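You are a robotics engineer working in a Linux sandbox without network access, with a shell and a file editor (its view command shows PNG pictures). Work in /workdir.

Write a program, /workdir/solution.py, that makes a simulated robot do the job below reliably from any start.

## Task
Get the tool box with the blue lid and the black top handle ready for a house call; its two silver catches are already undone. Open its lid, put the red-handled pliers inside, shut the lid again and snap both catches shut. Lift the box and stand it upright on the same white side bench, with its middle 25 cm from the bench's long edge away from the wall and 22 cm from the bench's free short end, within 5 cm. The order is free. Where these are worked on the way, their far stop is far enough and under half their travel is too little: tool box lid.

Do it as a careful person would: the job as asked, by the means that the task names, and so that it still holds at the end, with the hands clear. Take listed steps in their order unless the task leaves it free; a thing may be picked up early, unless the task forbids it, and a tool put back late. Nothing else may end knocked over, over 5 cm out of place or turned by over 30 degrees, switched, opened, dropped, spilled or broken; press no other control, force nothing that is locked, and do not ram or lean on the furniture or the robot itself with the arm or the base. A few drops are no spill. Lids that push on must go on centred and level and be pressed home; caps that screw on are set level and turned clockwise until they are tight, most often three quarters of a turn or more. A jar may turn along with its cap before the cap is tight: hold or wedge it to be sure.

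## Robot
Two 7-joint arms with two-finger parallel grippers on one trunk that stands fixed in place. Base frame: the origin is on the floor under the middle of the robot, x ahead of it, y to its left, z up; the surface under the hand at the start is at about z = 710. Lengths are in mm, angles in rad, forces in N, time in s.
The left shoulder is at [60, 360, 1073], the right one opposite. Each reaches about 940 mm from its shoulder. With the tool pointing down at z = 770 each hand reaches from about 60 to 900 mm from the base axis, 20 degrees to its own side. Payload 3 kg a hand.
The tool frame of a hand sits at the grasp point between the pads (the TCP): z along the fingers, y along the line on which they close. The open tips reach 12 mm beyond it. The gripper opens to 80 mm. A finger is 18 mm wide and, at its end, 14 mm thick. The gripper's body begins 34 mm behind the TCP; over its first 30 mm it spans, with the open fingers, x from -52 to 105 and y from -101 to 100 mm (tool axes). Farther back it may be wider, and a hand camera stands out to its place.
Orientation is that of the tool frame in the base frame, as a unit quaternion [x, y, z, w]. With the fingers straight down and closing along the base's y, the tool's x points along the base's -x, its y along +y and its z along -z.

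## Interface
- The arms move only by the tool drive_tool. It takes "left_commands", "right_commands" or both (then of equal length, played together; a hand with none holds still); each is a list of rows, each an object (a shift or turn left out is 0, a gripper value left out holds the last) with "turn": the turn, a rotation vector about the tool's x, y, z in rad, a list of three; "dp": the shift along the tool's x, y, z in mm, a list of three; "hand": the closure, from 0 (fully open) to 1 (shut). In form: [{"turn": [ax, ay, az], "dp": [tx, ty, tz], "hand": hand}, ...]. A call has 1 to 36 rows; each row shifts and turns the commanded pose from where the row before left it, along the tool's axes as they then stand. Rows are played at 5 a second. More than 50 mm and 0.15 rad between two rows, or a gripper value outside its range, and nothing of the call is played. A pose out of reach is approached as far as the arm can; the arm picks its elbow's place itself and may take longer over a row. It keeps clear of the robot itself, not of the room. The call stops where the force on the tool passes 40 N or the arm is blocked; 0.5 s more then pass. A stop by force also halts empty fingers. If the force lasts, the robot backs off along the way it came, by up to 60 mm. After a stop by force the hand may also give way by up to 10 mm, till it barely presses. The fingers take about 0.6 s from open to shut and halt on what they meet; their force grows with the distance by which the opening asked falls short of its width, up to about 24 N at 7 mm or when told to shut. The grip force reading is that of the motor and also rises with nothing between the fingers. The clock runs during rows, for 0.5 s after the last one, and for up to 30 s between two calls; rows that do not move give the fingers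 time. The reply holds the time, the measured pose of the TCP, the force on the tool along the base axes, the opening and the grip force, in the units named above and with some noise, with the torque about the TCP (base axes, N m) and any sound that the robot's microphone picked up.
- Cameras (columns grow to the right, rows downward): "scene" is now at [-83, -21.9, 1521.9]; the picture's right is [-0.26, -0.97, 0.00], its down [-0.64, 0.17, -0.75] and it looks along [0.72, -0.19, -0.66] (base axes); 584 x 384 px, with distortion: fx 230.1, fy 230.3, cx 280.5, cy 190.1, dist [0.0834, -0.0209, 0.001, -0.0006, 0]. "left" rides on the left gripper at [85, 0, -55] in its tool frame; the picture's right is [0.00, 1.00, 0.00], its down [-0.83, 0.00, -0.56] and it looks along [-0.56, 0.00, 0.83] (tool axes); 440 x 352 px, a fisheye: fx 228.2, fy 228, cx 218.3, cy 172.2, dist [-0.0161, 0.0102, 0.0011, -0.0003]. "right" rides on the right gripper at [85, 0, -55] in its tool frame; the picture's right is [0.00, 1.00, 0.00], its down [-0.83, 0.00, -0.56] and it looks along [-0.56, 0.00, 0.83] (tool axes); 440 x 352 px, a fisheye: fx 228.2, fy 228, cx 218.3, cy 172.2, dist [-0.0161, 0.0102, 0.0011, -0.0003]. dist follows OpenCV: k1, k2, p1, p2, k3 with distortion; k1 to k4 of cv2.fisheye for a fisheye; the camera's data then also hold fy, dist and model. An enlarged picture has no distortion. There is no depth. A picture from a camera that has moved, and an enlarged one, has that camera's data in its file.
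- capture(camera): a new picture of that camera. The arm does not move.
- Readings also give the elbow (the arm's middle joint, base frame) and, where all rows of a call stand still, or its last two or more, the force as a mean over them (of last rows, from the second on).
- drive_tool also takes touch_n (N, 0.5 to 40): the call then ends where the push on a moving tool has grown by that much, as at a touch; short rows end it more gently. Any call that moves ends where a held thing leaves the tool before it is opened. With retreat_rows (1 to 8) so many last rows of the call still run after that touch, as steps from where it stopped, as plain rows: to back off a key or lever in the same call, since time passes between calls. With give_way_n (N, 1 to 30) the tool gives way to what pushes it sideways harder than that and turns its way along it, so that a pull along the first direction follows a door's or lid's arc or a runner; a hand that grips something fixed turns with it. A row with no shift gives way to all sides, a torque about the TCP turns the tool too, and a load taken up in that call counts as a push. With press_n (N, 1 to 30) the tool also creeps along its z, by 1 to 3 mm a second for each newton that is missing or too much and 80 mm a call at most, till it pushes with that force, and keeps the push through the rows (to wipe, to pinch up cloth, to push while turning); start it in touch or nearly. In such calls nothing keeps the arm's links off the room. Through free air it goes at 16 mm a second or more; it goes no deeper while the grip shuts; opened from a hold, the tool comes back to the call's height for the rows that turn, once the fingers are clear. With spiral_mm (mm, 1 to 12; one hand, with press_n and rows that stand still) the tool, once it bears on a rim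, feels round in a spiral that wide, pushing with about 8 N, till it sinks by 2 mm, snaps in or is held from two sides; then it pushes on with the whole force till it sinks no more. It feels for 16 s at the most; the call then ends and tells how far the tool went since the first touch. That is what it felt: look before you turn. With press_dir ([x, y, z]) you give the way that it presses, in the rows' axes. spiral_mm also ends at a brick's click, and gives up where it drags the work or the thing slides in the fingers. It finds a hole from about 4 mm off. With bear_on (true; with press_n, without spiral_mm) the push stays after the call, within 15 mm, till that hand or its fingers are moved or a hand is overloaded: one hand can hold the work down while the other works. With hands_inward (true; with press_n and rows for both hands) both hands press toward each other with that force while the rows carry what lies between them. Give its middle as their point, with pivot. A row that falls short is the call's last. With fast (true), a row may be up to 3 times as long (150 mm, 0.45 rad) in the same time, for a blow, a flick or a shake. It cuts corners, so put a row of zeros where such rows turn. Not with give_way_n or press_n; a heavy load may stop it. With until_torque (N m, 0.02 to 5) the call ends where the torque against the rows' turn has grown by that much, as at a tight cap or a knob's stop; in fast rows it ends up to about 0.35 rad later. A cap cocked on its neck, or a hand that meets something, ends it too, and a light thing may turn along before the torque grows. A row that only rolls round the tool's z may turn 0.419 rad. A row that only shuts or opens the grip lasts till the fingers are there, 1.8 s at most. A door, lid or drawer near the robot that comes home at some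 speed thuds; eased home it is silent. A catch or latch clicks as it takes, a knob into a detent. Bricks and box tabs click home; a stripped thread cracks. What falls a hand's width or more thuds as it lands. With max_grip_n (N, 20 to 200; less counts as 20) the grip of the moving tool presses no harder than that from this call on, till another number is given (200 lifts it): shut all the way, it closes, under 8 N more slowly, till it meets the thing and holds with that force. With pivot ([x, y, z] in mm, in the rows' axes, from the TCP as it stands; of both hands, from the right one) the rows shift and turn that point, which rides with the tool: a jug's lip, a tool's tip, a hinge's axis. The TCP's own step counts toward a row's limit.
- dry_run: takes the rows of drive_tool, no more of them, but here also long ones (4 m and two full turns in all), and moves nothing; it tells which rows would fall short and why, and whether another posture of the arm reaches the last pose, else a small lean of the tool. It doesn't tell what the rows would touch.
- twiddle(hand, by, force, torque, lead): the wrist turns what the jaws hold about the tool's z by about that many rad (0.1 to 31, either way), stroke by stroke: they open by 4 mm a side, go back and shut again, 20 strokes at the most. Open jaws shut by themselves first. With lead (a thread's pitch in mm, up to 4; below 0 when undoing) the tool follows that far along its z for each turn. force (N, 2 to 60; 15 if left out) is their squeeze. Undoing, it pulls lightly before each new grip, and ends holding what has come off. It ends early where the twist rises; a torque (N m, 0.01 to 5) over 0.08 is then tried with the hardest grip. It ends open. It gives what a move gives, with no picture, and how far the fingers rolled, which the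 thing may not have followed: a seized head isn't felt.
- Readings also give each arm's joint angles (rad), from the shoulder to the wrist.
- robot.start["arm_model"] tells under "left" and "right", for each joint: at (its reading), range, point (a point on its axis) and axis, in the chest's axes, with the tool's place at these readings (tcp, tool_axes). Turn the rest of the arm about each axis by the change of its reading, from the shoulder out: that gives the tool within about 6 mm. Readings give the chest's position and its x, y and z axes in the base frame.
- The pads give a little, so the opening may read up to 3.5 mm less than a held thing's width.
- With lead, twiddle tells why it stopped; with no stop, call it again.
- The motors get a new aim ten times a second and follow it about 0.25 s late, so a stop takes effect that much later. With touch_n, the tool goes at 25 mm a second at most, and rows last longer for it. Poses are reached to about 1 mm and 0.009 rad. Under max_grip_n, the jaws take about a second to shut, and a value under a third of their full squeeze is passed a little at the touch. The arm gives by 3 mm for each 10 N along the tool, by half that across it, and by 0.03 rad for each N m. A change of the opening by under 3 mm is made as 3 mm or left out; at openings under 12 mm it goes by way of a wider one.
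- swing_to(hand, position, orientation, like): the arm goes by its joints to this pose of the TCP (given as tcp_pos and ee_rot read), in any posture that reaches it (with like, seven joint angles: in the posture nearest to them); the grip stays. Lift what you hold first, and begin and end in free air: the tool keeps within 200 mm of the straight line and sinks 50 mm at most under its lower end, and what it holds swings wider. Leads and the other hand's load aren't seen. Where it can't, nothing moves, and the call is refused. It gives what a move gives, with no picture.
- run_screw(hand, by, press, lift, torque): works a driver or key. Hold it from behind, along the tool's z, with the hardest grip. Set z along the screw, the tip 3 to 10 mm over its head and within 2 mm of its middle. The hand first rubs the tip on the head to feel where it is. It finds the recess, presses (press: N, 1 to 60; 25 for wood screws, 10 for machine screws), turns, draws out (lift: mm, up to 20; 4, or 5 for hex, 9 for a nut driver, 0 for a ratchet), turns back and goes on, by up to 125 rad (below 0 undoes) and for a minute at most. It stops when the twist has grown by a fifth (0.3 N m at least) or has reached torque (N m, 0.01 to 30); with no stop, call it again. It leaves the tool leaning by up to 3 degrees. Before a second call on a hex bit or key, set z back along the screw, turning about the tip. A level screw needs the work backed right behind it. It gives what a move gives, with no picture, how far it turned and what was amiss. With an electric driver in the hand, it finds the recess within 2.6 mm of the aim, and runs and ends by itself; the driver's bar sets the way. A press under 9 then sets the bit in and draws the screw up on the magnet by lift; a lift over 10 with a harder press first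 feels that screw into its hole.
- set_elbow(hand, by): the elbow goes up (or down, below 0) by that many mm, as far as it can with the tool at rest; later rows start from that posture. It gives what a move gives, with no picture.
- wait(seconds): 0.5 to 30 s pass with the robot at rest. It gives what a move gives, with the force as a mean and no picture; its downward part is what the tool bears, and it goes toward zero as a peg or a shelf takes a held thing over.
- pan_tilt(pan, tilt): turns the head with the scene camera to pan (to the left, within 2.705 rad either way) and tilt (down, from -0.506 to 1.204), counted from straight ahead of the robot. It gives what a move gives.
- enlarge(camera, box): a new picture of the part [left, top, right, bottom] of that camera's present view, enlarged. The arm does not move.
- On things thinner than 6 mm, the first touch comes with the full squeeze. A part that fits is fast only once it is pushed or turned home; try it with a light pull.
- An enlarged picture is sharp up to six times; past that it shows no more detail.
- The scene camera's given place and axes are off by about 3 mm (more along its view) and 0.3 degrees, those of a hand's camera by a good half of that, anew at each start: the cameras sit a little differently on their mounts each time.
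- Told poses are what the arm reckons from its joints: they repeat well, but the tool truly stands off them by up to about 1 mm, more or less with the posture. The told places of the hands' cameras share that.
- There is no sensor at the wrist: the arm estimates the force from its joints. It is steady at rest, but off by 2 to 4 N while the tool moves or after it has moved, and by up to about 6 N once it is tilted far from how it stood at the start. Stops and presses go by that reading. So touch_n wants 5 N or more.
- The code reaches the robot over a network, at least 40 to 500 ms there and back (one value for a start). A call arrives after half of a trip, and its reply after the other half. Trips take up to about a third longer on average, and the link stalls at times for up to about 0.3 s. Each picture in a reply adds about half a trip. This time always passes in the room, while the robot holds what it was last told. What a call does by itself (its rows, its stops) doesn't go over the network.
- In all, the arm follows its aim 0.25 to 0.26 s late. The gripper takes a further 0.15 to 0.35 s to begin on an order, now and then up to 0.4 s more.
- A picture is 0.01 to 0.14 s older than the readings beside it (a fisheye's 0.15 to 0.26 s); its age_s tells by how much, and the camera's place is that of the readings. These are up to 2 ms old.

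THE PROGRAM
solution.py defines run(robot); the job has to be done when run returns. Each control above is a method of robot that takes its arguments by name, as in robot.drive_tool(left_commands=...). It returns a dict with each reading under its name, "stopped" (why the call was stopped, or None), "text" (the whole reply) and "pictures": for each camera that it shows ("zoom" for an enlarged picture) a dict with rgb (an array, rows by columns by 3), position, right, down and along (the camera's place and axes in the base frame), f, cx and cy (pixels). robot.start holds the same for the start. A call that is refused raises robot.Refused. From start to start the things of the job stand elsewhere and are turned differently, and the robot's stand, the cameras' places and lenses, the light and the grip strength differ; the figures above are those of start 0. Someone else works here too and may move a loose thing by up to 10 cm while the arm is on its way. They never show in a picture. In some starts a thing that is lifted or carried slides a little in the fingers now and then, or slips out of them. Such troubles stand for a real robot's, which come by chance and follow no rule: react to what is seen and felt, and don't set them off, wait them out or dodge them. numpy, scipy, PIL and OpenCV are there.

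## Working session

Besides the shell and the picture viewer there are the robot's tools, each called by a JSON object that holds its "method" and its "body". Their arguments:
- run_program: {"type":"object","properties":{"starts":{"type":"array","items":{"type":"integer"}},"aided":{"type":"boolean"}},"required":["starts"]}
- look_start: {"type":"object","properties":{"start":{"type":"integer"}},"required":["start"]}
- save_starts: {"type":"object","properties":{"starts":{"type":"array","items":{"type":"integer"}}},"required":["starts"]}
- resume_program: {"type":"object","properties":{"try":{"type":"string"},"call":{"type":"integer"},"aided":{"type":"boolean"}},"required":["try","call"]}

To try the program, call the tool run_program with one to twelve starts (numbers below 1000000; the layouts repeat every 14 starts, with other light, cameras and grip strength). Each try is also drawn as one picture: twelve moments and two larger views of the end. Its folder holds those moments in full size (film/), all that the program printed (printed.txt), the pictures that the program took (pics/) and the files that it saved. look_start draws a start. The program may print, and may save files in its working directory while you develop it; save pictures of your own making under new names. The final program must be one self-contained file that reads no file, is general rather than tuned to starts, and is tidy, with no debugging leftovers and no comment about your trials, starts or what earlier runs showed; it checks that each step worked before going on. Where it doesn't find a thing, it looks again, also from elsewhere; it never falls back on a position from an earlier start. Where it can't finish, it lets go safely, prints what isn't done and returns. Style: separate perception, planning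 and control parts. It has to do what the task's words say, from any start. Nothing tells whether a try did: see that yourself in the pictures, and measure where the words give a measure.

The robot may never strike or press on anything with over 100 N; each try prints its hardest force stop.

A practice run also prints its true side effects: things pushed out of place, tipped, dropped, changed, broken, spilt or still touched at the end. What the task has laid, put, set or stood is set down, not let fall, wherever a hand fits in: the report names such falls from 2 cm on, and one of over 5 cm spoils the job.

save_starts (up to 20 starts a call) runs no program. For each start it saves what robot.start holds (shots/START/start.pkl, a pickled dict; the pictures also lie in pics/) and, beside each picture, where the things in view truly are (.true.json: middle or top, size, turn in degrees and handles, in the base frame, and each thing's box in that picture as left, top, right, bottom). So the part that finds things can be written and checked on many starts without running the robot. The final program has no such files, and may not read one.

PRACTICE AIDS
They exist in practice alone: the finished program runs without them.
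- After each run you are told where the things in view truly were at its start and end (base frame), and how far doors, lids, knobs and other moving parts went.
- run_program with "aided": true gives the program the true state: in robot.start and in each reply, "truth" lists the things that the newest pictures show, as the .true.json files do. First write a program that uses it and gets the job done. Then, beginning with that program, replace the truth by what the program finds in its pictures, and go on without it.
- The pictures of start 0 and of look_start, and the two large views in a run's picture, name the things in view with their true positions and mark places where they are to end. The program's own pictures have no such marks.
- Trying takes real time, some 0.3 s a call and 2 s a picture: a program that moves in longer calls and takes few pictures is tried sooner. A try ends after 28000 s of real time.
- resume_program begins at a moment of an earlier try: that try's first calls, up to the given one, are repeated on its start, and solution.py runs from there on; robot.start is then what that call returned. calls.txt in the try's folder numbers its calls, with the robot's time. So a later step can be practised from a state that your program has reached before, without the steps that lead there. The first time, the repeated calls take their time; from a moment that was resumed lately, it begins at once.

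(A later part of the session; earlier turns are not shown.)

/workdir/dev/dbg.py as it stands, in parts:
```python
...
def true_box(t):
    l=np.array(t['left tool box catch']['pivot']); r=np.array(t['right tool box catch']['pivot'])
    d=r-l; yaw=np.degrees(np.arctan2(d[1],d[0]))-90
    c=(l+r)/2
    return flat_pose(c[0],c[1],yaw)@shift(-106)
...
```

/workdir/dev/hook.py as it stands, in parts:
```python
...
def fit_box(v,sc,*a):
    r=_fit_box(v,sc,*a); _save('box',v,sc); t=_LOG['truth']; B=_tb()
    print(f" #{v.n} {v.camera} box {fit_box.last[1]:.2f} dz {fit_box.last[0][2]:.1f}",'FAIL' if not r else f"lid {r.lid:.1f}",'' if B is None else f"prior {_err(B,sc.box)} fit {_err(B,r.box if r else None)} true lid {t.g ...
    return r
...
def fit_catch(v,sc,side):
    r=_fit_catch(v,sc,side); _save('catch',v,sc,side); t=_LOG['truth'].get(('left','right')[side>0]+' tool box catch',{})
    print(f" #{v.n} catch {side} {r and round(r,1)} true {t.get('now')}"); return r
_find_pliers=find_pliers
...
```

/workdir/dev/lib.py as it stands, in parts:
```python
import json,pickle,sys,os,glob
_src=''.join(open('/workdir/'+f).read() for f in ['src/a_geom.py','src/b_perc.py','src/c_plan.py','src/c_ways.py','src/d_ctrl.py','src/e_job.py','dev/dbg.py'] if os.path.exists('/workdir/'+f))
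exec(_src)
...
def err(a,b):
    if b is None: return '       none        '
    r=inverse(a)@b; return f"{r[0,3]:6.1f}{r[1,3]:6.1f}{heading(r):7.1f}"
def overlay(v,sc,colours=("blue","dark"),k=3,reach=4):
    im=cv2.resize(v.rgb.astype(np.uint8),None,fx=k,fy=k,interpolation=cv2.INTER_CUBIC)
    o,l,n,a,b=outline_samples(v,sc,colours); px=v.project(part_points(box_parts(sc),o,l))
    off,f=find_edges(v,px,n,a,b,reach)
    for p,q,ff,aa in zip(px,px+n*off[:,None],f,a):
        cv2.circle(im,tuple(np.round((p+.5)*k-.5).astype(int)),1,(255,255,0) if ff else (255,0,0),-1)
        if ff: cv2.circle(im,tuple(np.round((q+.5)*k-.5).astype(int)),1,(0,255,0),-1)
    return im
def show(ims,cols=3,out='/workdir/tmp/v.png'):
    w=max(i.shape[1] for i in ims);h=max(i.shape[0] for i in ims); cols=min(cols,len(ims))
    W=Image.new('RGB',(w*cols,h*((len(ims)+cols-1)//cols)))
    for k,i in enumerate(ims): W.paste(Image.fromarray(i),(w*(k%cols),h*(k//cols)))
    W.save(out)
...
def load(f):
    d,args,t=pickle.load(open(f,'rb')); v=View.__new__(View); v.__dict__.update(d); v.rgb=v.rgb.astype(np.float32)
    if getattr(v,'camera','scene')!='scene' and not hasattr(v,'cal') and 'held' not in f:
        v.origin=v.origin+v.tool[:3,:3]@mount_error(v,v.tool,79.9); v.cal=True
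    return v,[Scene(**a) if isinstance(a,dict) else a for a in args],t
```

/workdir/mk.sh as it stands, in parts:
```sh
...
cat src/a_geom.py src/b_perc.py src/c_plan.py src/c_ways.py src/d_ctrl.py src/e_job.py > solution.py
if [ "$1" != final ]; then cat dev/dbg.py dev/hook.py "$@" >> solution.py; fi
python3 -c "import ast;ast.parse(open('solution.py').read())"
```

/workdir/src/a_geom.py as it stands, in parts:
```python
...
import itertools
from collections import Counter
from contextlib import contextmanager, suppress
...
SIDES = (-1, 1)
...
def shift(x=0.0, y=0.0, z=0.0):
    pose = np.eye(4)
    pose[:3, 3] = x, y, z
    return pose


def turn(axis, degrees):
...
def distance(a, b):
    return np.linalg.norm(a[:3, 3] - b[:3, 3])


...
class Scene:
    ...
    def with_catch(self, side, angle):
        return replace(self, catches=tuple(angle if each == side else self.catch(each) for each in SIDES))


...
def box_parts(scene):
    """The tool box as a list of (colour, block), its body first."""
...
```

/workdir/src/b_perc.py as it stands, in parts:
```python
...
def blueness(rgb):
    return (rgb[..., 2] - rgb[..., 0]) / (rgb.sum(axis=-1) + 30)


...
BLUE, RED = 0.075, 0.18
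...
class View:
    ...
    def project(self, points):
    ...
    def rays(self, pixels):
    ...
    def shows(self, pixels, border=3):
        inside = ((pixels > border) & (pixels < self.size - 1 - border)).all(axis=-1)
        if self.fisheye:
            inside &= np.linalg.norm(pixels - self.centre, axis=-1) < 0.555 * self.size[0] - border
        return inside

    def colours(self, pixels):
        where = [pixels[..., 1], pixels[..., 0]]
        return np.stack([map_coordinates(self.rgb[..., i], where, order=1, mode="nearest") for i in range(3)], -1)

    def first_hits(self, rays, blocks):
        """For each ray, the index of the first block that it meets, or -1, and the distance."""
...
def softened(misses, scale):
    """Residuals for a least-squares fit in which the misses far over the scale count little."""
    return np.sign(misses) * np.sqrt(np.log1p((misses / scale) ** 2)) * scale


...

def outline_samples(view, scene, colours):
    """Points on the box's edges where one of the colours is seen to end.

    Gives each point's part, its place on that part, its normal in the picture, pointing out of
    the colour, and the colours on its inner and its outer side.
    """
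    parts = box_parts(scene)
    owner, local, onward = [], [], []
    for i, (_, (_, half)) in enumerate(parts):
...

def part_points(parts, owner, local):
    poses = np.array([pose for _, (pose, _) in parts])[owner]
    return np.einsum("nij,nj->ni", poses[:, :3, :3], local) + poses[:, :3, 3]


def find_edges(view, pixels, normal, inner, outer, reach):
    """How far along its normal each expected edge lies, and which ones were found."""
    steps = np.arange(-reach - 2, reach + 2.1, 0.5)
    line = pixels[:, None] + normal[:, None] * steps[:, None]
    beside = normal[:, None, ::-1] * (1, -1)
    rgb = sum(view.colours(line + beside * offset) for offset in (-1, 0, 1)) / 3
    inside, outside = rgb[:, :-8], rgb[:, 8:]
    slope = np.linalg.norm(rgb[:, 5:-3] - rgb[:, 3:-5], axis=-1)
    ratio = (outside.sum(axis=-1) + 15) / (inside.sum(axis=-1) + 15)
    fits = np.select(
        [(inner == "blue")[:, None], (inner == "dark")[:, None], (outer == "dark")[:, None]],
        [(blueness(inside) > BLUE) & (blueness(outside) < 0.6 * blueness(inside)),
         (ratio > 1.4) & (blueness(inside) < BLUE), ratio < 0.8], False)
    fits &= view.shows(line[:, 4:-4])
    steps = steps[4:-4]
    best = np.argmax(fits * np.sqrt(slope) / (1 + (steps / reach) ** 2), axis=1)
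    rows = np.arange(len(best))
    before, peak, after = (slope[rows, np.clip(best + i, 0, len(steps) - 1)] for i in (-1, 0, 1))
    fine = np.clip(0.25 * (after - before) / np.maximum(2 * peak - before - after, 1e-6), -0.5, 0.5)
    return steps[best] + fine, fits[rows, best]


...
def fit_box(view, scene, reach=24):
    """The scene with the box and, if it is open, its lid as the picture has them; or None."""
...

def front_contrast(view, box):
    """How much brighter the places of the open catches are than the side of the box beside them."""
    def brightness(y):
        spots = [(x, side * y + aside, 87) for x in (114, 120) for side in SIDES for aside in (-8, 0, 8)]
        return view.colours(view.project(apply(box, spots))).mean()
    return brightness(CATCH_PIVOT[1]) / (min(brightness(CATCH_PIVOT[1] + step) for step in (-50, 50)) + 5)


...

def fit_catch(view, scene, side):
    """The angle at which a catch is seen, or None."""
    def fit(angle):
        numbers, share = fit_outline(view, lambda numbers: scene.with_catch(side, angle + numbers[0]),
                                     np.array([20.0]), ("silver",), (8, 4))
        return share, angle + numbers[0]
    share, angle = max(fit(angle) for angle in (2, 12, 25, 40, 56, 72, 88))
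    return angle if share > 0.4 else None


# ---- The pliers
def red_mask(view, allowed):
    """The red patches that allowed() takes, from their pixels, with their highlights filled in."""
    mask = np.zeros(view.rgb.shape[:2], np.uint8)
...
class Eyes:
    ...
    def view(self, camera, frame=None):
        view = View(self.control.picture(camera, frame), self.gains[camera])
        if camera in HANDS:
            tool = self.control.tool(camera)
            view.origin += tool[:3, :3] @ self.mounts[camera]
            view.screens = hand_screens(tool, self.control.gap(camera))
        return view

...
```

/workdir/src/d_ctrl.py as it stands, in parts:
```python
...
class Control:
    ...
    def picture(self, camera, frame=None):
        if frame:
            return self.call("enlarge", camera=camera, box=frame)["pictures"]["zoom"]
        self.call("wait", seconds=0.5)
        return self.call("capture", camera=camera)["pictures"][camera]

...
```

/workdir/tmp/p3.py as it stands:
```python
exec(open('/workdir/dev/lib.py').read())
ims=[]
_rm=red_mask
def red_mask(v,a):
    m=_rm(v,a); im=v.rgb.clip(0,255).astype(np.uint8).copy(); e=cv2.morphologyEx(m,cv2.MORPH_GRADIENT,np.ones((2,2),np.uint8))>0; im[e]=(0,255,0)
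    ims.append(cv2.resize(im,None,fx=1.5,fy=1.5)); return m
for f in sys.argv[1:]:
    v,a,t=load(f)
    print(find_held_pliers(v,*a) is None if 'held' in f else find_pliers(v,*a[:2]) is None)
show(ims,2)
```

{"method": "run_program", "body": {"starts": [4,3], "aided": true}}

```text
start 4: the program ran to its end; ended at 282 s after 123 calls; force stops 0; side effects: none; picture: runs/030_start4/film.png
truly, at the start (base frame, mm): tool box lid middle [736.0, 58.0, 874.0], turned to -0.0 degrees (shut 0.0, open 105.0); pliers middle [515.0, -53.0, 718.0], turned -6.0 degrees; tool box middle [736.0, 57.0, 771.0], turned -58.0 degrees; left tool box catch middle [569.0, 85.0, 796.0], turned to 90.0 degrees (shut 0.0, open 90.0); right tool box catch middle [687.0, -105.0, 796.0], turned to 90.0 degrees (shut 0.0, open 90.0); white side bench top [566.0, -71.0, 710.0], turned -135.0 degrees
truly, at the end (base frame, mm): tool box lid middle [548.0, -129.0, 874.0], turned to -0.0 degrees (shut 0.0, open 105.0); tool box middle [548.0, -130.0, 771.0], turned -45.0 degrees; left tool box catch middle [394.0, -125.0, 828.0], turned to 0.0 degrees (shut 0.0, open 90.0); right tool box catch middle [551.0, -284.0, 828.0], turned to 0.0 degrees (shut 0.0, open 90.0); white side bench top [566.0, -71.0, 710.0], turned -135.0 degrees
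truly, parts that move: tool box lid turns from 0 (shut) to 105 (open) degrees: -0 at the start, -0 to 105 on the way, -0 at the end; left tool box catch turns from 0 (shut) to 90 (open) degrees: 90 at the start, -0 to 90 on the way, 0 at the end; right tool box catch turns from 0 (shut) to 90 (open) degrees: 90 at the start, -0 to 90 on the way, 0 at the end
 #2 scene box 0.85 dz 1.4 lid 0.0 prior -0.4,10.7,2.9deg fit -1.3,7.5,0.2deg true lid -0.0
 #4 scene pliers [0.96, 0.48] -3.9,5.0,0.2deg at [245.4 -29.7] -38 spread 0
[16] plan left 0.5 [(45, 45), 180, 150]
 #5 left box 0.98 dz -1.0 lid 0.0 prior -1.3,7.5,0.2deg fit 0.5,-0.4,-0.1deg true lid -0.0
  gap 69.9 gf 31.7
 #6 left box 0.98 dz -2.4 lid 105.2 prior 1.6,-0.7,0.1deg fit 0.9,-1.0,0.1deg true lid 105.0
[50] plan left 1.7 [0, 0, 'none']
 #7 left pliers [0.91, 0.47] 4.8,-1.5,0.6deg at [247.4 -30.8] -37 spread 0
  gap 53.3 gf 32.1
 #8 left box 0.00 dz -4.1 FAIL prior 0.9,-1.0,0.1deg fit none true lid 105.0
 #8 held [0.19, 0.19, 0.27, 0.19] None true tilt 0
  [95] drive_tool ['stopped in row 11 (left hand): the force on the tool changed by as much as was asked; the commanded pose now l'] {'l': 53.3, 'r': 80.0}
 #9 in box True {'name': 'pliers', 'centre': [746.0, 54.0, 722.0], 'size': [173.0, 40.0, 16.0], 'yaw': 31.0, 'tilt': 1, 'foot_top_z': [712.0, 731.0], 'handles': [[707.0, 40.0, 721.0]]}
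[102] plan left 0.6 [(45, 45), 180, 150]
 #10 left box 1.00 dz -2.3 lid 104.9 prior 0.9,-1.0,0.1deg fit -0.2,0.1,0.2deg true lid 105.0
  gap 69.7 gf 32.1
 #11 left box 0.98 dz -0.4 lid 0.0 prior 4.0,-0.5,0.1deg fit 0.6,-0.3,0.2deg true lid -0.0
[134] plan right 0.4 [62, 0, 130]
 #12 right box 0.77 dz 0.7 lid 0.0 prior 0.6,-0.3,0.2deg fit -0.2,1.1,0.2deg true lid -0.0
 #12 catch -1 90.1 true 90.0
  gap 35.9 gf 31.6
[165] plan left 0.4 [35, 0, 90]
 #13 left box 0.94 dz -0.3 lid 0.0 prior -0.3,0.4,-0.1deg fit 0.2,-0.1,-0.1deg true lid -0.0
 #13 catch -1 14.3 true 13.1
  [186] drive_tool ['heard: click'] {'l': 53.5, 'r': 79.8}
  gap 53.5 gf 32.0
[190] plan right 0.6 [50, 0, 130]
 #14 right box 1.00 dz 0.3 lid 0.0 prior 0.9,-0.1,0.0deg fit -0.1,-0.0,-0.1deg true lid -0.0
 #14 catch 1 90.0 true 90.0
  gap 35.9 gf 31.8
[219] plan left 0.4 [35, 0, 90]
 #15 left box 0.92 dz -0.4 lid 0.0 prior -0.1,-0.0,-0.1deg fit 0.5,-0.6,-0.0deg true lid -0.0
 #15 catch 1 12.7 true 11.2
  [240] drive_tool ['heard: click'] {'l': 54.6, 'r': 80.0}
  gap 54.6 gf 30.8
[244] plan left 0.2 [True, 0, 90]
 #16 left box 0.97 dz -1.1 lid 0.0 prior -0.3,-0.0,-0.0deg fit 1.0,0.6,-0.0deg true lid -0.0
  gap 18.1 gf 32.6
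 #18 scene box 0.98 dz 1.7 lid 0.0 prior -1.1,14.9,0.1deg fit 1.7,7.3,0.1deg true lid -0.0
The tool box is packed, latched and in its place.

start 3: the program ran to its end; ended at 278 s after 143 calls; force stops 0; side effects: none; picture: runs/030_start3/film.png
truly, at the start (base frame, mm): tool box lid middle [779.0, -61.0, 874.0], turned to -0.0 degrees (shut 0.0, open 105.0); pliers middle [417.0, -50.0, 718.0], turned 70.0 degrees; tool box middle [779.0, -60.0, 771.0], turned -134.0 degrees; left tool box catch middle [766.0, 108.0, 796.0], turned to 90.0 degrees (shut 0.0, open 90.0); right tool box catch middle [610.0, -52.0, 796.0], turned to 90.0 degrees (shut 0.0, open 90.0); white side bench top [636.0, 0.0, 710.0], turned -135.0 degrees; portable television middle [866.0, -253.0, 835.0], turned -135.0 degrees
truly, at the end (base frame, mm): tool box lid middle [620.0, -55.0, 874.0], turned to -0.0 degrees (shut 0.0, open 105.0); tool box middle [619.0, -55.0, 771.0], turned -135.0 degrees; left tool box catch middle [624.0, 100.0, 828.0], turned to 0.0 degrees (shut 0.0, open 90.0); right tool box catch middle [465.0, -58.0, 828.0], turned to 0.0 degrees (shut 0.0, open 90.0); white side bench top [636.0, 0.0, 710.0], turned -135.0 degrees
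truly, parts that move: tool box lid turns from 0 (shut) to 105 (open) degrees: -0 at the start, -0 to 105 on the way, -0 at the end; left tool box catch turns from 0 (shut) to 90 (open) degrees: 90 at the start, -0 to 90 on the way, 0 at the end; right tool box catch turns from 0 (shut) to 90 (open) degrees: 90 at the start, -0 to 90 on the way, 0 at the end
e lid -0.0
  gap 70.0 gf 42.9
 #6 left box 0.68 dz -0.8 lid 0.0 prior 3.5,1.7,-0.4deg fit -0.6,1.1,-0.5deg true lid -0.0
[34] plan right 0.7 [(45, 45), 180, 150]
 #7 right box 0.83 dz -0.3 lid 0.0 prior -0.6,1.1,-0.5deg fit 0.5,-0.4,0.0deg true lid -0.0
  gap 70.0 gf 43.8
 #8 right box 0.96 dz -1.5 lid 105.2 prior 1.6,-0.4,0.2deg fit 1.6,-0.2,0.1deg true lid 105.0
[69] plan left 1.7 [0, 0, 'none']
 #9 left pliers [0.91, 0.46] 3.7,-0.9,0.2deg at [213.8 250.7] 114 spread 0
  gap 53.2 gf 43.0
 #10 left box 0.00 dz -2.6 FAIL prior 1.6,-0.2,0.1deg fit none true lid 105.0
 #10 held [0.83, 0.83, 0.83, 0.83] (array([0.2, 0.2, 0.8]), array([0. , 1.1, 0.7])) true tilt 1
  [115] drive_tool ['stopped in row 11 (left hand): the force on the tool changed by as much as was asked; the commanded pose now l'] {'l': 53.2, 'r': 79.8}
 #11 in box True {'name': 'pliers', 'centre': [732.0, -24.0, 722.0], 'size': [173.0, 40.0, 16.0], 'yaw': -45.0, 'tilt': 1, 'foot_top_z': [712.0, 731.0], 'handles': [[709.0, 10.0, 721.0]]}
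[122] plan right 0.7 [(45, 45), 180, 150]
 #12 right box 1.00 dz -1.8 lid 104.9 prior 1.6,-0.2,0.1deg fit 0.5,-1.6,0.1deg true lid 105.0
  gap 69.6 gf 42.9
 #13 right box 0.53 dz 0.3 FAIL prior 3.7,0.5,-0.1deg fit none true lid -0.0
Could not shut the lid: the tool box is not as expected
 #15 scene box 0.97 dz -3.3 lid 0.0 prior -9.7,7.9,-0.1deg fit -10.1,0.7,-0.1deg true lid -0.0
[170] plan left 0.4 [50, 0, 130]
 #16 left box 0.92 dz -0.7 lid 0.0 prior -10.1,0.7,-0.1deg fit -1.7,2.6,-0.7deg true lid -0.0
 #16 catch -1 91.9 true 90.0
  gap 36.0 gf 42.5
[191] plan left 0.4 [35, 0, -90]
 #17 left box 0.90 dz 0.4 lid 0.0 prior -1.3,2.6,-0.5deg fit 0.4,1.8,-0.8deg true lid -0.0
 #17 catch -1 13.0 true 12.9
  [202] drive_tool ['heard: click'] {'l': 54.9, 'r': 79.8}
  gap 54.9 gf 42.5
[205] plan left 0.4 [62, 0, 130]
 #18 left box 0.81 dz -0.8 lid 0.0 prior -0.3,1.1,-0.8deg fit -2.1,1.5,-0.3deg true lid -0.0
 #18 catch 1 92.7 true 90.0
  gap 36.0 gf 43.4
[223] plan right 0.4 [35, 0, 90]
 #19 right box 0.90 dz -1.0 lid 0.0 prior -1.7,1.5,-0.5deg fit 0.9,-1.1,0.1deg true lid -0.0
 #19 catch 1 13.6 true 11.6
  [241] drive_tool ['heard: click'] {'l': 79.4, 'r': 54.2}
  gap 54.2 gf 41.0
[245] plan right 0.3 [True, 0, -90]
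 #20 right box 0.99 dz -0.6 lid 0.0 prior 0.2,-1.1,0.1deg fit 1.1,0.4,-0.0deg true lid -0.0
  gap 17.8 gf 42.8
 #22 scene box 0.97 dz -3.2 lid 0.0 prior -7.4,3.6,-0.0deg fit -9.5,0.6,-0.1deg true lid -0.0
The tool box is packed, latched and in its place.
```

View /workdir/runs/030_start3/film.png

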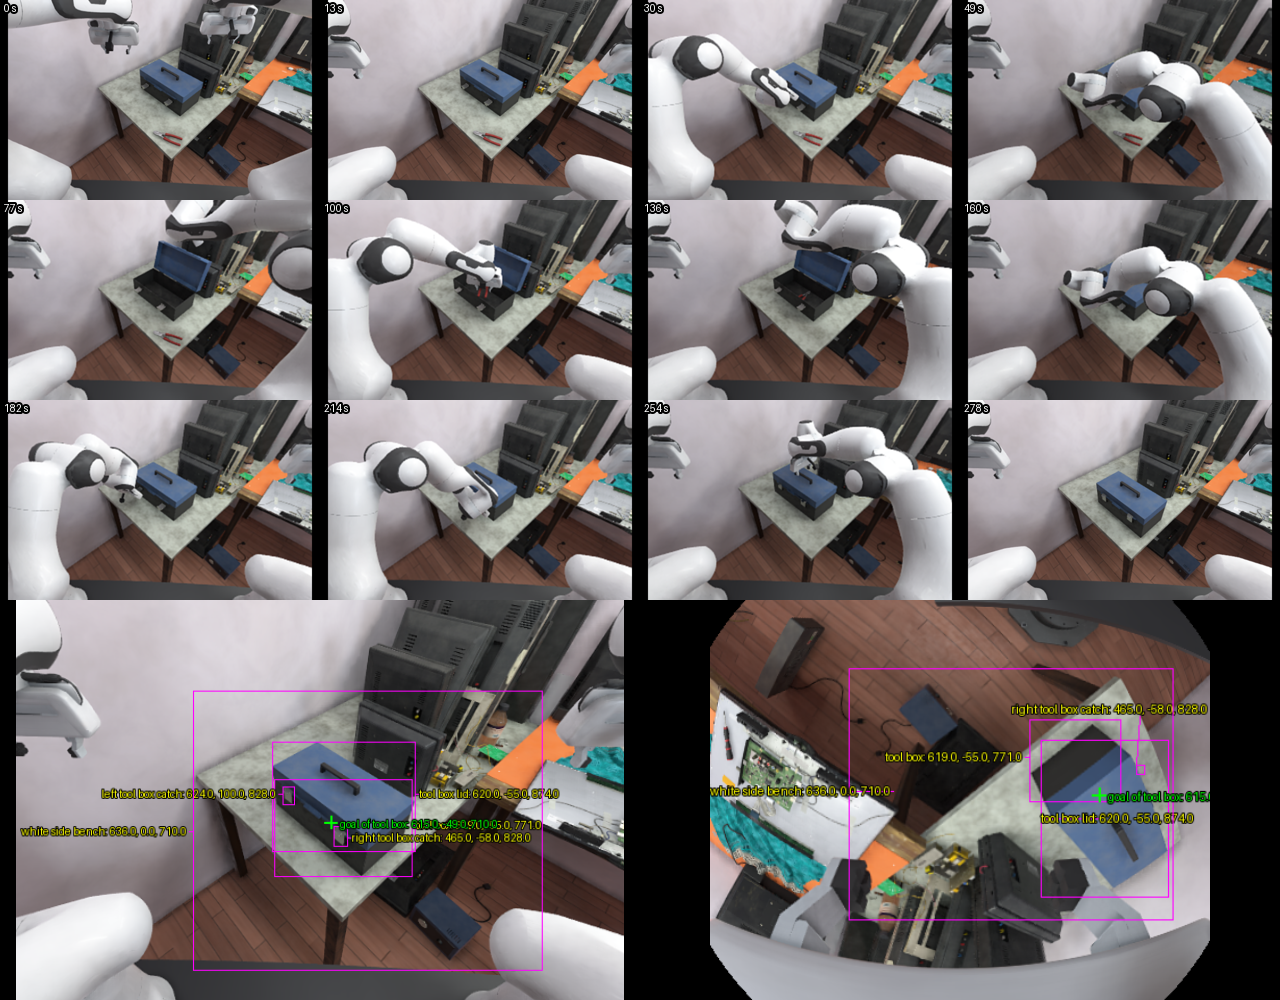

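```bash
cd /workdir; head -8 runs/030_start3/printed.txt; cat tmp/f1.py; python3 tmp/p3.py runs/030_start4/08_held.pkl runs/030_start3/10_held.pkl
```

```text
 #2 scene box 0.96 dz -3.2 lid 0.0 prior -19.8,18.4,4.3deg fit -10.3,0.7,-0.0deg true lid -0.0
 #4 scene pliers [0.96, 0.51] 7.6,7.0,-1.0deg at [280.3 249.2] 113 spread -0
[13] plan left 0.3 [(55, 80), 0, 150]
 #5 left box 0.88 dz -1.2 lid 0.0 prior -10.3,0.7,-0.0deg fit -0.2,1.3,-0.4deg true lid -0.0
  gap 70.0 gf 42.9
 #6 left box 0.68 dz -0.8 lid 0.0 prior 3.5,1.7,-0.4deg fit -0.6,1.1,-0.5deg true lid -0.0
[34] plan right 0.7 [(45, 45), 180, 150]
 #7 right box 0.83 dz -0.3 lid 0.0 prior -0.6,1.1,-0.5deg fit 0.5,-0.4,0.0deg true lid -0.0
exec(open('/workdir/dev/lib.py').read())
for f in sys.argv[1:]:
    v,a,t=load(f); sc=a[0]; B=true_box(t)
    sc=replace(sc,box=B@shift(6,-5)@turn('z',1))
    if sc.lid==0: sc.catches=tuple(min(90,t[k+' tool box catch']['now']+3) for k in ('left','right'))
    r=fit_box(v,sc); x=''
    if r and os.path.exists(f.replace('box','catch')):
        side=load(f.replace('box','catch'))[1][1]; x=f"catch {fit_catch(v,r,side)} true {t[('left','right')[side>0]+' tool box catch']['now']}"
    print(f[5:],v.camera,err(B,r and r.box),f'{fit_box.last[1]:.2f} dz {fit_box.last[0][2]:.1f} lid {r and r.lid:.1f}', 'tab',r and (apply(inverse(B)@r.box@lid_pose(r.lid),TAB)-apply(lid_pose(t['tool box lid']['now']),TAB)),x)
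True
False
```

View /workdir/tmp/v.png

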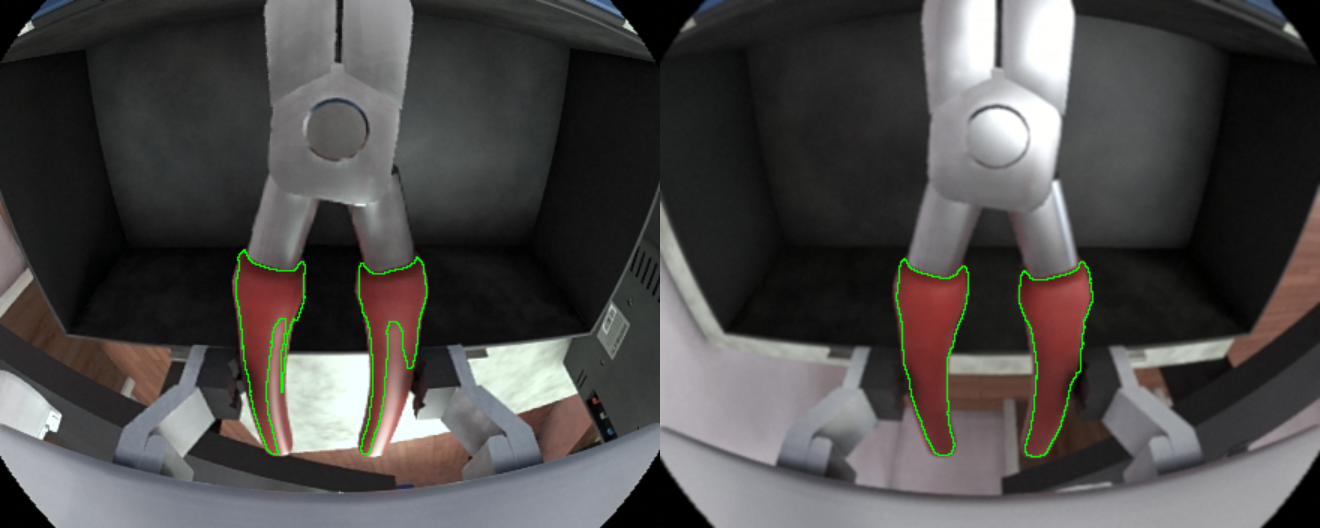

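```bash
cd /workdir; cat > tmp/o1.py <<'E'
exec(open('/workdir/dev/lib.py').read())
ims=[]
for f in sys.argv[1:]:
    v,a,t=load(f); sc=a[0]; r=fit_box(v,sc); n=fit_box.last[0]; print(f,fit_box.last)
    sc=replace(sc,box=sc.box@shift(*n[:3])@turn('z',n[3]),lid=sc.lid and sc.lid+n[4])
    ims.append(overlay(v,sc,k=2))
show(ims,2)
E
python3 tmp/o1.py runs/030_start3/{13,06,18}_box.pkl runs/030_start4/12_box.pkl
```

```text
runs/030_start3/13_box.pkl (array([-2.9, -1.6,  0.3, -0. ,  0. ]), np.float64(0.5274725274725275))
runs/030_start3/06_box.pkl (array([-4.1, -0.6, -0.8, -0.1,  0. ]), np.float64(0.6839080459770115))
runs/030_start3/18_box.pkl (array([-1.8,  0.3, -0.8,  0.5,  0. ]), np.float64(0.8148148148148148))
runs/030_start4/12_box.pkl (array([-0.8,  1.5,  0.7, -0. ,  0. ]), np.float64(0.7621951219512195))
```

View /workdir/tmp/v.png

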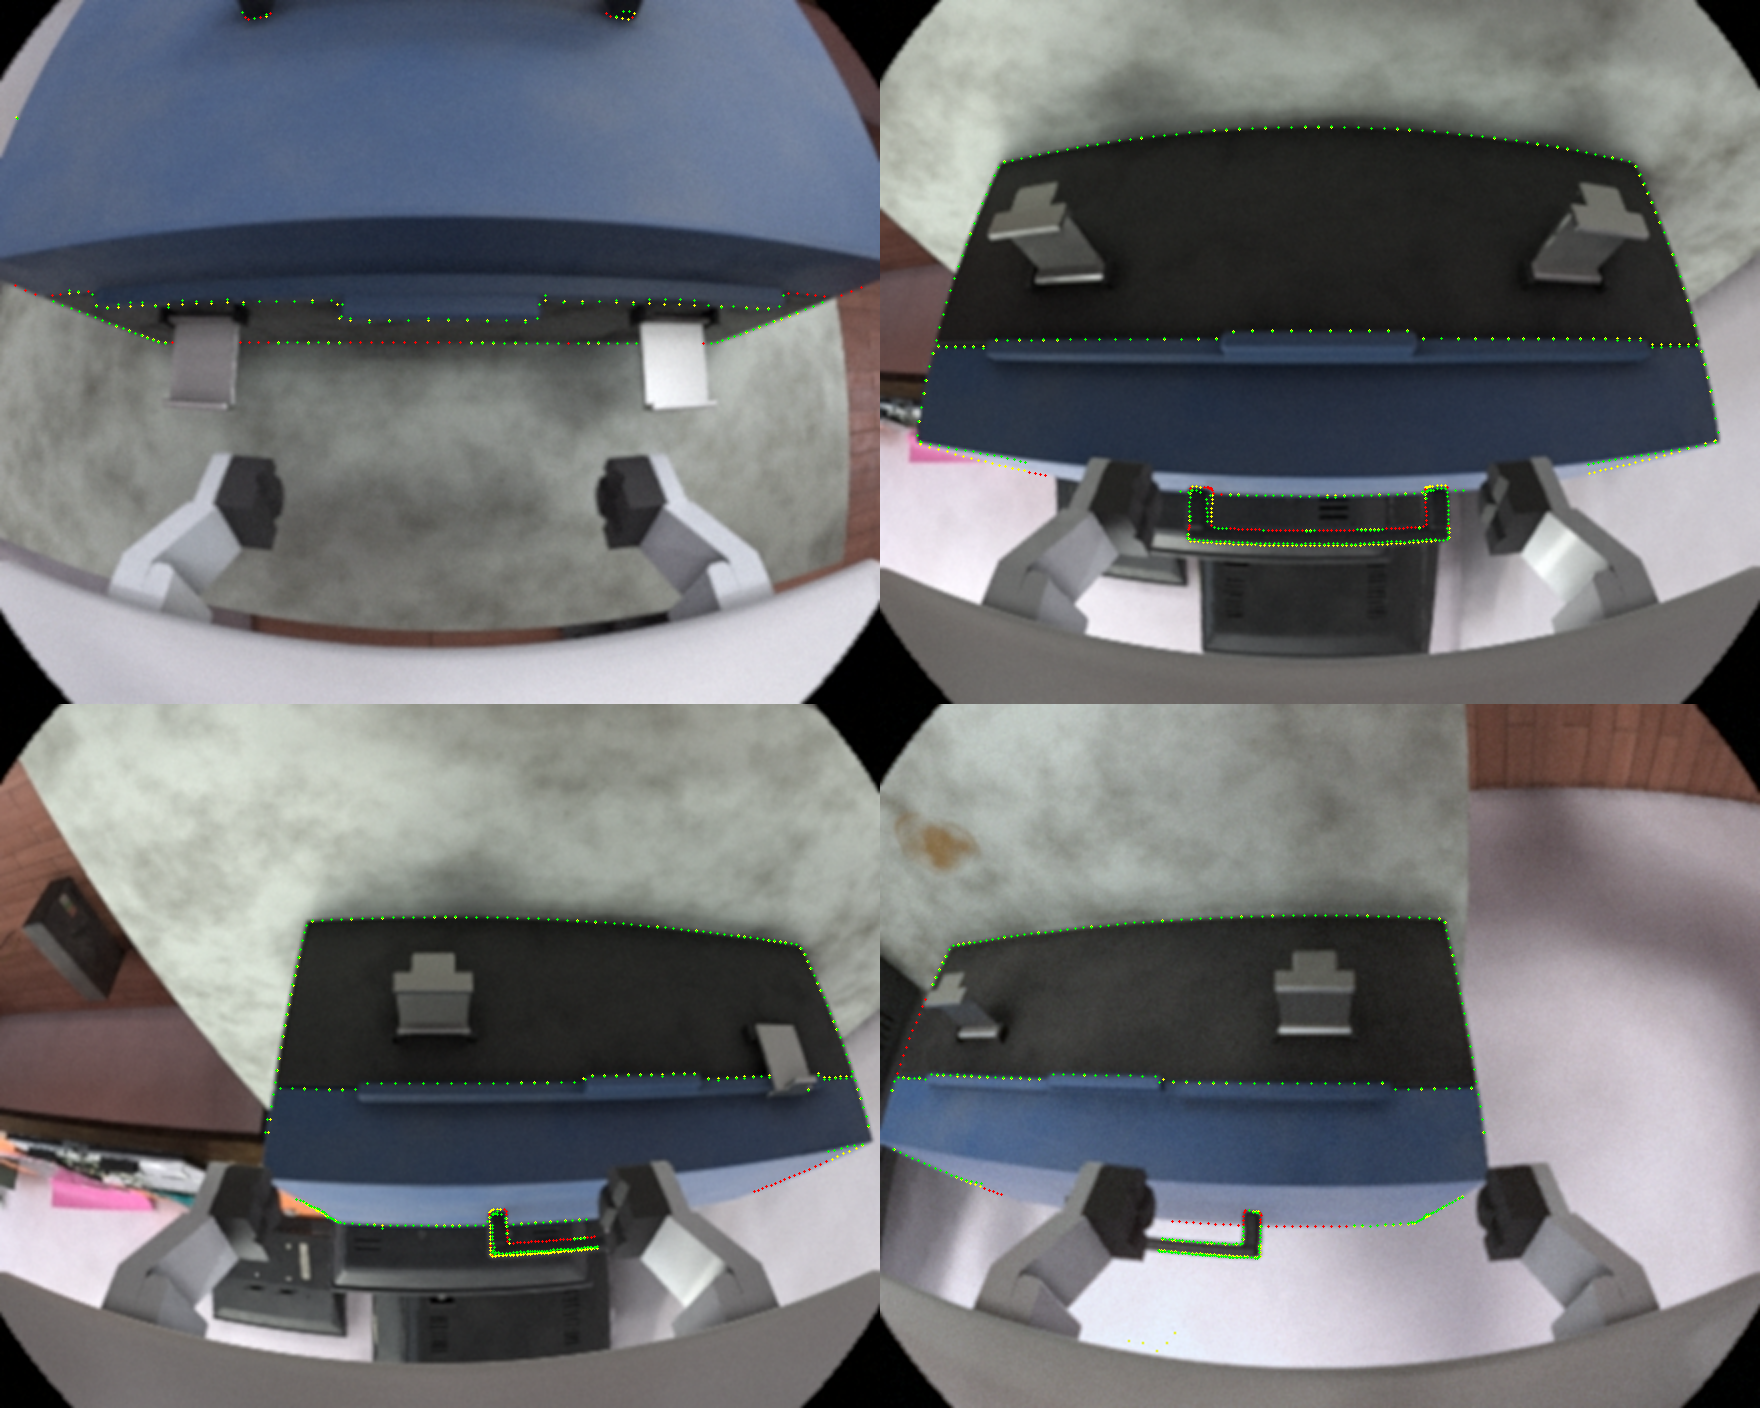

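```bash
cd /workdir; python3 - <<'E'
p='src/b_perc.py'; s=open(p).read()
old=s[s.index("def outline_samples"):s.index("def part_points")]
new='''Outline = namedtuple("Outline", "part place normal length lengthwise inner outer")


def outline_samples(view, scene, colours):
    """Points on the box's edges where one of the colours is seen to end.

    Gives each point's part and its place on that part; in the picture, its normal, pointing out of
    the colour, and its share of the edge's length; whether the edge runs along the box; and the
    colours on its inner and its outer side.
    """
    parts = box_parts(scene)
    owner, local, onward = [], [], []
    for i, (_, (_, half)) in enumerate(parts):
        for axis, (a, b) in itertools.product(range(3), itertools.product(SIDES, repeat=2)):
            spacing = 7.0 if half[axis] > 30 else 2.5
            count = int(2 * half[axis] / spacing)
            for along in (np.arange(count) + 0.5) / max(count, 1) * 2 - 1:
                owner.append(i)
                local.append(half * np.roll((along, a, b), axis))
                onward.append(spacing * np.eye(3)[axis])
    owner, local, onward = np.array(owner), np.array(local), np.array(onward)
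    points = part_points(parts, owner, local)
    pixels = view.project(points)
    tangent = view.project(part_points(parts, owner, local + onward)) - pixels
    length = np.linalg.norm(tangent, axis=1) + 1e-9
    normal = tangent[:, ::-1] * (1, -1) / length[:, None]
    names = np.array([name for name, _ in parts] + ["robot"] * len(view.screens) + ["room"])
    blocks = [part for _, part in parts] + view.screens
    across = pixels[:, None] + normal[:, None] * np.array([-2.5, -0.4, 0.4, 2.5])[:, None]
    seen = names[view.first_hits(view.rays(across), blocks)[0]]
    depth = view.first_hits(points - view.origin, [(pose, half - 0.2) for pose, half in blocks])[1]
    good = ((depth > 1) & view.shows(pixels, 5) & (seen != "robot").all(axis=1)
            & (seen[:, 0] == seen[:, 1]) & (seen[:, 1] != seen[:, 2]) & (seen[:, 2] == seen[:, 3])
            & np.isin(names[owner], colours))
    rank = {"blue": 0, "silver": 1, "dark": 2, "room": 3, "robot": 4}
    flip = np.array([rank[a] > rank[b] for a, b in seen[:, 1:3]])
    normal[flip], seen[flip] = -normal[flip], seen[flip, ::-1]
    return Outline(*(field[good] for field in (owner, local, normal, length, onward[:, 1] > 0, *seen.T[1:3])))


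'''
s=s.replace(old,new)
old=s[s.index("def find_edges"):s.index("def front_contrast")]
new='''def find_edges(view, pixels, outline, reach):
    """Where, along its normal, each expected edge lies, and which ones were found."""
    steps = np.arange(-reach - 2, reach + 2.1, 0.5)
    line = pixels[:, None] + outline.normal[:, None] * steps[:, None]
    beside = outline.normal[:, None, ::-1] * (1, -1)
    rgb = sum(view.colours(line + beside * offset) for offset in (-1, 0, 1)) / 3
    inside, outside = rgb[:, :-8], rgb[:, 8:]
    slope = np.linalg.norm(rgb[:, 5:-3] - rgb[:, 3:-5], axis=-1)
    ratio = (outside.sum(axis=-1) + 15) / (inside.sum(axis=-1) + 15)
    fits = np.select(
        [kind[:, None] for kind in (outline.inner == "blue", outline.inner == "dark", outline.outer == "dark")],
        [(blueness(inside) > BLUE) & (blueness(outside) < 0.6 * blueness(inside)),
         (ratio > 1.4) & (blueness(inside) < BLUE), ratio < 0.8], False)
    fits &= view.shows(line[:, 4:-4])
    steps = steps[4:-4]
    best = np.argmax(fits * np.sqrt(slope) / (1 + (steps / reach) ** 2), axis=1)
    rows = np.arange(len(best))
    before, peak, after = (slope[rows, np.clip(best + i, 0, len(steps) - 1)] for i in (-1, 0, 1))
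    fine = np.clip(0.25 * (after - before) / np.maximum(2 * peak - before - after, 1e-6), -0.5, 0.5)
    return pixels + outline.normal * (steps[best] + fine)[:, None], fits[rows, best]


def fit_outline(view, vary, scales, colours, reaches):
    """Fits the scene that vary() makes of some numbers, each about its scale, to the picture.

    Gives the numbers, the outline and which of its points were found where they should be.
    """
    def placed(numbers):
        return view.project(part_points(box_parts(vary(numbers)), outline.part, outline.place))

    def misses(numbers):
        return np.sum((placed(numbers) - edges) * outline.normal, axis=1)

    def residuals(numbers):
        soft = softened(misses(numbers)[found], max(reach / 5, 0.7))
        return np.r_[soft * np.sqrt(60 / len(found)), numbers / scales]

    numbers = np.zeros(len(scales))
    for reach in reaches:
        outline = outline_samples(view, vary(numbers), colours)
        if len(outline.part) < 15:
            return numbers, outline, np.zeros(len(outline.part), bool)
        edges, found = find_edges(view, placed(numbers), outline, reach)
        numbers = least_squares(residuals, numbers, x_scale=scales, max_nfev=15).x
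    return numbers, outline, found & (np.abs(misses(numbers)) < 2)


def share(outline, hits, among):
    """The part of the length of some edges that was found."""
    return outline.length[hits & among].sum() / max(outline.length[among].sum(), 25)


def fit_box(view, scene):
    """The scene with the box and, if it is open, its lid as the picture has them; or None."""
    def vary(numbers):
        x, y, z, angle, lid = numbers
        return replace(scene, box=scene.box @ shift(x, y, z) @ turn("z", angle),
                       lid=scene.lid and scene.lid + lid)

    numbers, outline, hits = fit_outline(view, vary, np.array([15, 15, 2, 4, 10]), ("blue", "dark"), (24, 12, 5, 3))
    shares = [share(outline, hits, among) for among in (outline.inner == "blue", ~outline.lengthwise, outline.lengthwise)]
    fit_box.last = numbers, shares
    return vary(numbers * (1, 1, 0, 1, 1)) if min(shares) > 0.5 and abs(numbers[2]) < 8 else None


'''
s=s.replace(old,new)
old=s[s.index("def fit_catch"):s.index("# ---- The pliers")]
new='''def fit_catch(view, scene, side):
    """The angle at which a catch is seen, or None."""
    def fit(angle):
        numbers, outline, hits = fit_outline(view, lambda numbers: scene.with_catch(side, angle + numbers[0]),
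                                             np.array([20.0]), ("silver",), (8, 4))
        return share(outline, hits, (outline.inner == "blue") | (outline.outer == "dark")), angle + numbers[0]

    quality, angle = max(fit(angle) for angle in (2, 12, 25, 40, 56, 72, 88))
    fit_catch.last = quality
    return angle if quality > 0.4 else None


'''
s=s.replace(old,new)
open(p,'w').write(s)
p='src/a_geom.py'; s=open(p).read()
s=s.replace("from collections import Counter","from collections import Counter, namedtuple")
open(p,'w').write(s)
p='dev/lib.py'; s=open(p).read()
old=s[s.index("    o,l,n,a,b=outline"):s.index("        cv2.circle(im,tuple(np.round((p+")]
s=s.replace(old,'''    o=outline_samples(v,sc,colours); px=v.project(part_points(box_parts(sc),o.part,o.place))
    e,f=find_edges(v,px,o,reach)
    for p,q,ff in zip(px,e,f):
''')
open(p,'w').write(s)
p='dev/hook.py'; s=open(p).read()
s=s.replace("box {fit_box.last[1]:.2f} dz","box {np.round(fit_box.last[1],2).tolist()} dz").replace("""catch {side} {r and round(r,1)} true""","""catch {side} {r and round(r,1)} q {fit_catch.last:.2f} true""")
open(p,'w').write(s)
E
cat > tmp/f3.py <<'E'
exec(open('/workdir/dev/lib.py').read())
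rng=np.random.default_rng(1)
files=[f for g in sys.argv[2:] for f in sorted(glob.glob(g))]
N=int(sys.argv[1])
for f in files:
    v,a,t=load(f); sc=a[0]
    if 'left tool box catch' not in t or os.path.exists(f.replace('_box','_held')): continue
    B=true_box(t); r=fit_box(v,sc)
    x=''
    if r and os.path.exists(f.replace('_box','_catch')):
        side=load(f.replace('_box','_catch'))[1][1]; c=fit_catch(v,r,side); x=f"catch {c and round(c,1)} q {fit_catch.last:.2f} true {t[('left','right')[side>0]+' tool box catch']['now']}"
    print(f[5:],v.camera,err(B,r and r.box),np.round(fit_box.last[1],2).tolist(),f'dz {fit_box.last[0][2]:.1f} lid {r and round(r.lid,1)}',x,flush=True)
    ref=r
    for k in range(N if r else 0):
        d=rng.uniform(25,100); an=rng.choice([np.pi/2,-np.pi/2,rng.uniform(0,6.28)])
        s2=replace(ref,box=ref.box@shift(d*np.cos(an),d*np.sin(an))@turn('z',rng.choice([0,rng.normal(0,10)])))
        if k==0: s2=replace(ref,lid=0 if ref.lid else 105)
        q=fit_box(v,s2); n,sh=fit_box.last
        e=distance(s2.box@shift(*n[:2]),ref.box)
        if (e>5 or k==0) and min(sh)>0.35: print('      WRONG',k,err(ref.box,s2.box@shift(*n[:2])@turn('z',n[3])),np.round(sh,2).tolist(),n[2].round(1),'ACCEPTED' if q else '')
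E
(python3 tmp/f3.py 6 'runs/030_start3/*_box.pkl' 'runs/029*/*_box.pkl' > tmp/a.txt 2>&1 &  python3 tmp/f3.py 6 'runs/030_start4/*_box.pkl' 'runs/023*/[01]*_box.pkl' > tmp/b.txt 2>&1; wait); cat tmp/a.txt tmp/b.txt
```

```text
030_start3/02_box.pkl scene  -10.3   0.7   -0.0 [0.99, 0.94, 1.0] dz -3.3 lid 0.0 
030_start3/05_box.pkl left   -0.0   1.4   -0.4 [0.96, 0.9, 0.87] dz -1.0 lid 0.0 
030_start3/06_box.pkl left   -0.3   1.1   -0.4 [0.85, 0.73, 0.91] dz -0.5 lid 0.0 
030_start3/07_box.pkl right    0.5  -0.5   -0.0 [0.94, 0.94, 0.9] dz -0.3 lid 0.0 
030_start3/08_box.pkl right    1.1  -0.5    0.1 [0.99, 1.0, 0.98] dz -0.7 lid 104.8 
030_start3/12_box.pkl right    0.1  -0.7    0.1 [1.0, 1.0, 1.0] dz -1.1 lid 104.6 
030_start3/13_box.pkl right    0.8  -0.9   -0.1 [0.72, 0.79, 0.71] dz -0.1 lid 0.0 
030_start3/15_box.pkl scene  -10.2   0.6   -0.1 [0.99, 0.98, 1.0] dz -3.4 lid 0 
030_start3/16_box.pkl left   -1.5   2.7   -0.6 [0.99, 0.94, 0.99] dz -0.6 lid 0 catch 91.6 q 1.00 true 90.0
      WRONG 5   -0.4  36.9    0.0 [0.9, 0.36, 0.97] -1.0 
030_start3/17_box.pkl left    0.6   2.1   -0.7 [0.97, 0.95, 0.82] dz 0.7 lid 0 catch 12.6 q 0.96 true 12.9
030_start3/18_box.pkl left   -1.6   1.6   -0.4 [0.9, 0.81, 0.95] dz -0.3 lid 0 catch 91.7 q 0.98 true 90.0
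030_start3/19_box.pkl right    0.7  -1.0    0.1 [0.95, 0.91, 0.88] dz -1.3 lid 0 catch 13.5 q 0.96 true 11.6
030_start3/20_box.pkl right    1.2   0.4   -0.0 [1.0, 1.0, 1.0] dz -0.6 lid 0 
030_start3/22_box.pkl scene   -9.6   0.5   -0.1 [0.99, 0.99, 1.0] dz -3.3 lid 0 
029_start1/02_box.pkl scene   -4.2   2.2    0.2 [0.99, 0.92, 1.0] dz 0.7 lid 0.0 
029_start1/03_box.pkl left    0.4  -1.8    0.4 [0.99, 0.99, 0.99] dz -0.3 lid 0 
029_start1/05_box.pkl scene   -4.1   3.1   -0.2 [0.99, 0.94, 1.0] dz 0.4 lid 0 
029_start1/07_box.pkl scene   -4.1   3.2   -0.2 [0.99, 0.94, 1.0] dz 0.4 lid 0 
029_start1/09_box.pkl scene   -4.1   3.2   -0.2 [0.99, 0.94, 1.0] dz 0.4 lid 0 
029_start11/02_box.pkl scene    4.3   7.8   -0.4 [0.99, 0.9, 1.0] dz 2.6 lid 0.0 
029_start11/03_box.pkl left    0.8   1.9   -0.1 [0.98, 0.99, 0.99] dz -1.3 lid 0 
029_start11/05_box.pkl scene    4.1   7.9   -0.4 [0.99, 0.91, 1.0] dz 2.5 lid 0 
029_start11/07_box.pkl scene    4.1   7.9   -0.4 [0.99, 0.91, 1.0] dz 2.5 lid 0 
029_start11/09_box.pkl scene    4.1   7.9   -0.4 [0.99, 0.92, 1.0] dz 2.6 lid 0 
030_start4/02_box.pkl scene   -1.1   7.4    0.2 [0.84, 0.57, 1.0] dz 1.6 lid 0.0 
030_start4/05_box.pkl left    0.5  -0.4   -0.1 [1.0, 0.99, 1.0] dz -0.9 lid 0.0 
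030_start4/06_box.pkl left    0.7   0.1    0.1 [1.0, 1.0, 1.0] dz -1.6 lid 105.0 
030_start4/10_box.pkl left   -0.3   0.2    0.2 [1.0, 1.0, 1.0] dz -2.0 lid 104.8 
030_start4/11_box.pkl left    0.6  -0.3    0.2 [1.0, 0.91, 0.9] dz -0.4 lid 0.0 
030_start4/12_box.pkl right   -0.3   1.1    0.1 [0.82, 0.79, 0.9] dz 0.6 lid 0.0 catch 90.2 q 0.98 true 90.0
030_start4/13_box.pkl left    0.4  -0.1   -0.1 [0.97, 0.89, 1.0] dz -0.2 lid 0.0 catch 14.2 q 0.92 true 13.1
030_start4/14_box.pkl right   -0.1   0.0   -0.0 [0.99, 0.98, 1.0] dz 0.2 lid 0.0 catch 90.1 q 0.99 true 90.0
030_start4/15_box.pkl left    0.4  -0.4   -0.0 [0.97, 0.9, 0.98] dz -0.5 lid 0.0 catch 12.8 q 0.94 true 11.2
030_start4/16_box.pkl left    1.0   0.8   -0.1 [1.0, 0.99, 1.0] dz -1.1 lid 0.0 
030_start4/18_box.pkl scene    1.9   7.2    0.0 [1.0, 0.97, 1.0] dz 1.9 lid 0 
023_start2/02_box.pkl scene   -5.7  -1.6    0.4 [0.86, 0.64, 1.0] dz -0.5 lid 0.0 
023_start2/04_box.pkl scene   -5.7  -1.5    0.4 [0.84, 0.61, 0.99] dz -0.5 lid 0 
023_start2/07_box.pkl left    1.6  -0.5   -0.1 [1.0, 1.0, 0.9] dz -2.3 lid 0 
023_start2/09_box.pkl scene   -5.9  -1.4    0.4 [0.85, 0.62, 1.0] dz -0.6 lid 0 
023_start2/12_box.pkl left    1.3  -0.2   -0.1 [1.0, 1.0, 0.87] dz -1.9 lid 0 
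023_start2/13_box.pkl left   -0.2   0.8   -0.2 [1.0, 1.0, 1.0] dz -2.2 lid 104.3 
023_start2/17_box.pkl scene   -5.4  -2.2    0.5 [0.92, 0.78, 1.0] dz -0.2 lid 104.9 
```

```bash
cd /workdir; python3 tmp/o1.py runs/030_start4/02_box.pkl runs/023_start2/04_box.pkl
```

```text
runs/030_start4/02_box.pkl (array([-0.9, -3.2,  1.6, -2.7,  0. ]), [np.float64(0.8415050576552019), np.float64(0.5732355512568048), np.float64(1.0)])
runs/023_start2/04_box.pkl (array([-0.8,  0.3, -0.5,  0.4,  0. ]), [np.float64(0.8419535311581121), np.float64(0.6057137519736606), np.float64(0.994885450095967)])
```

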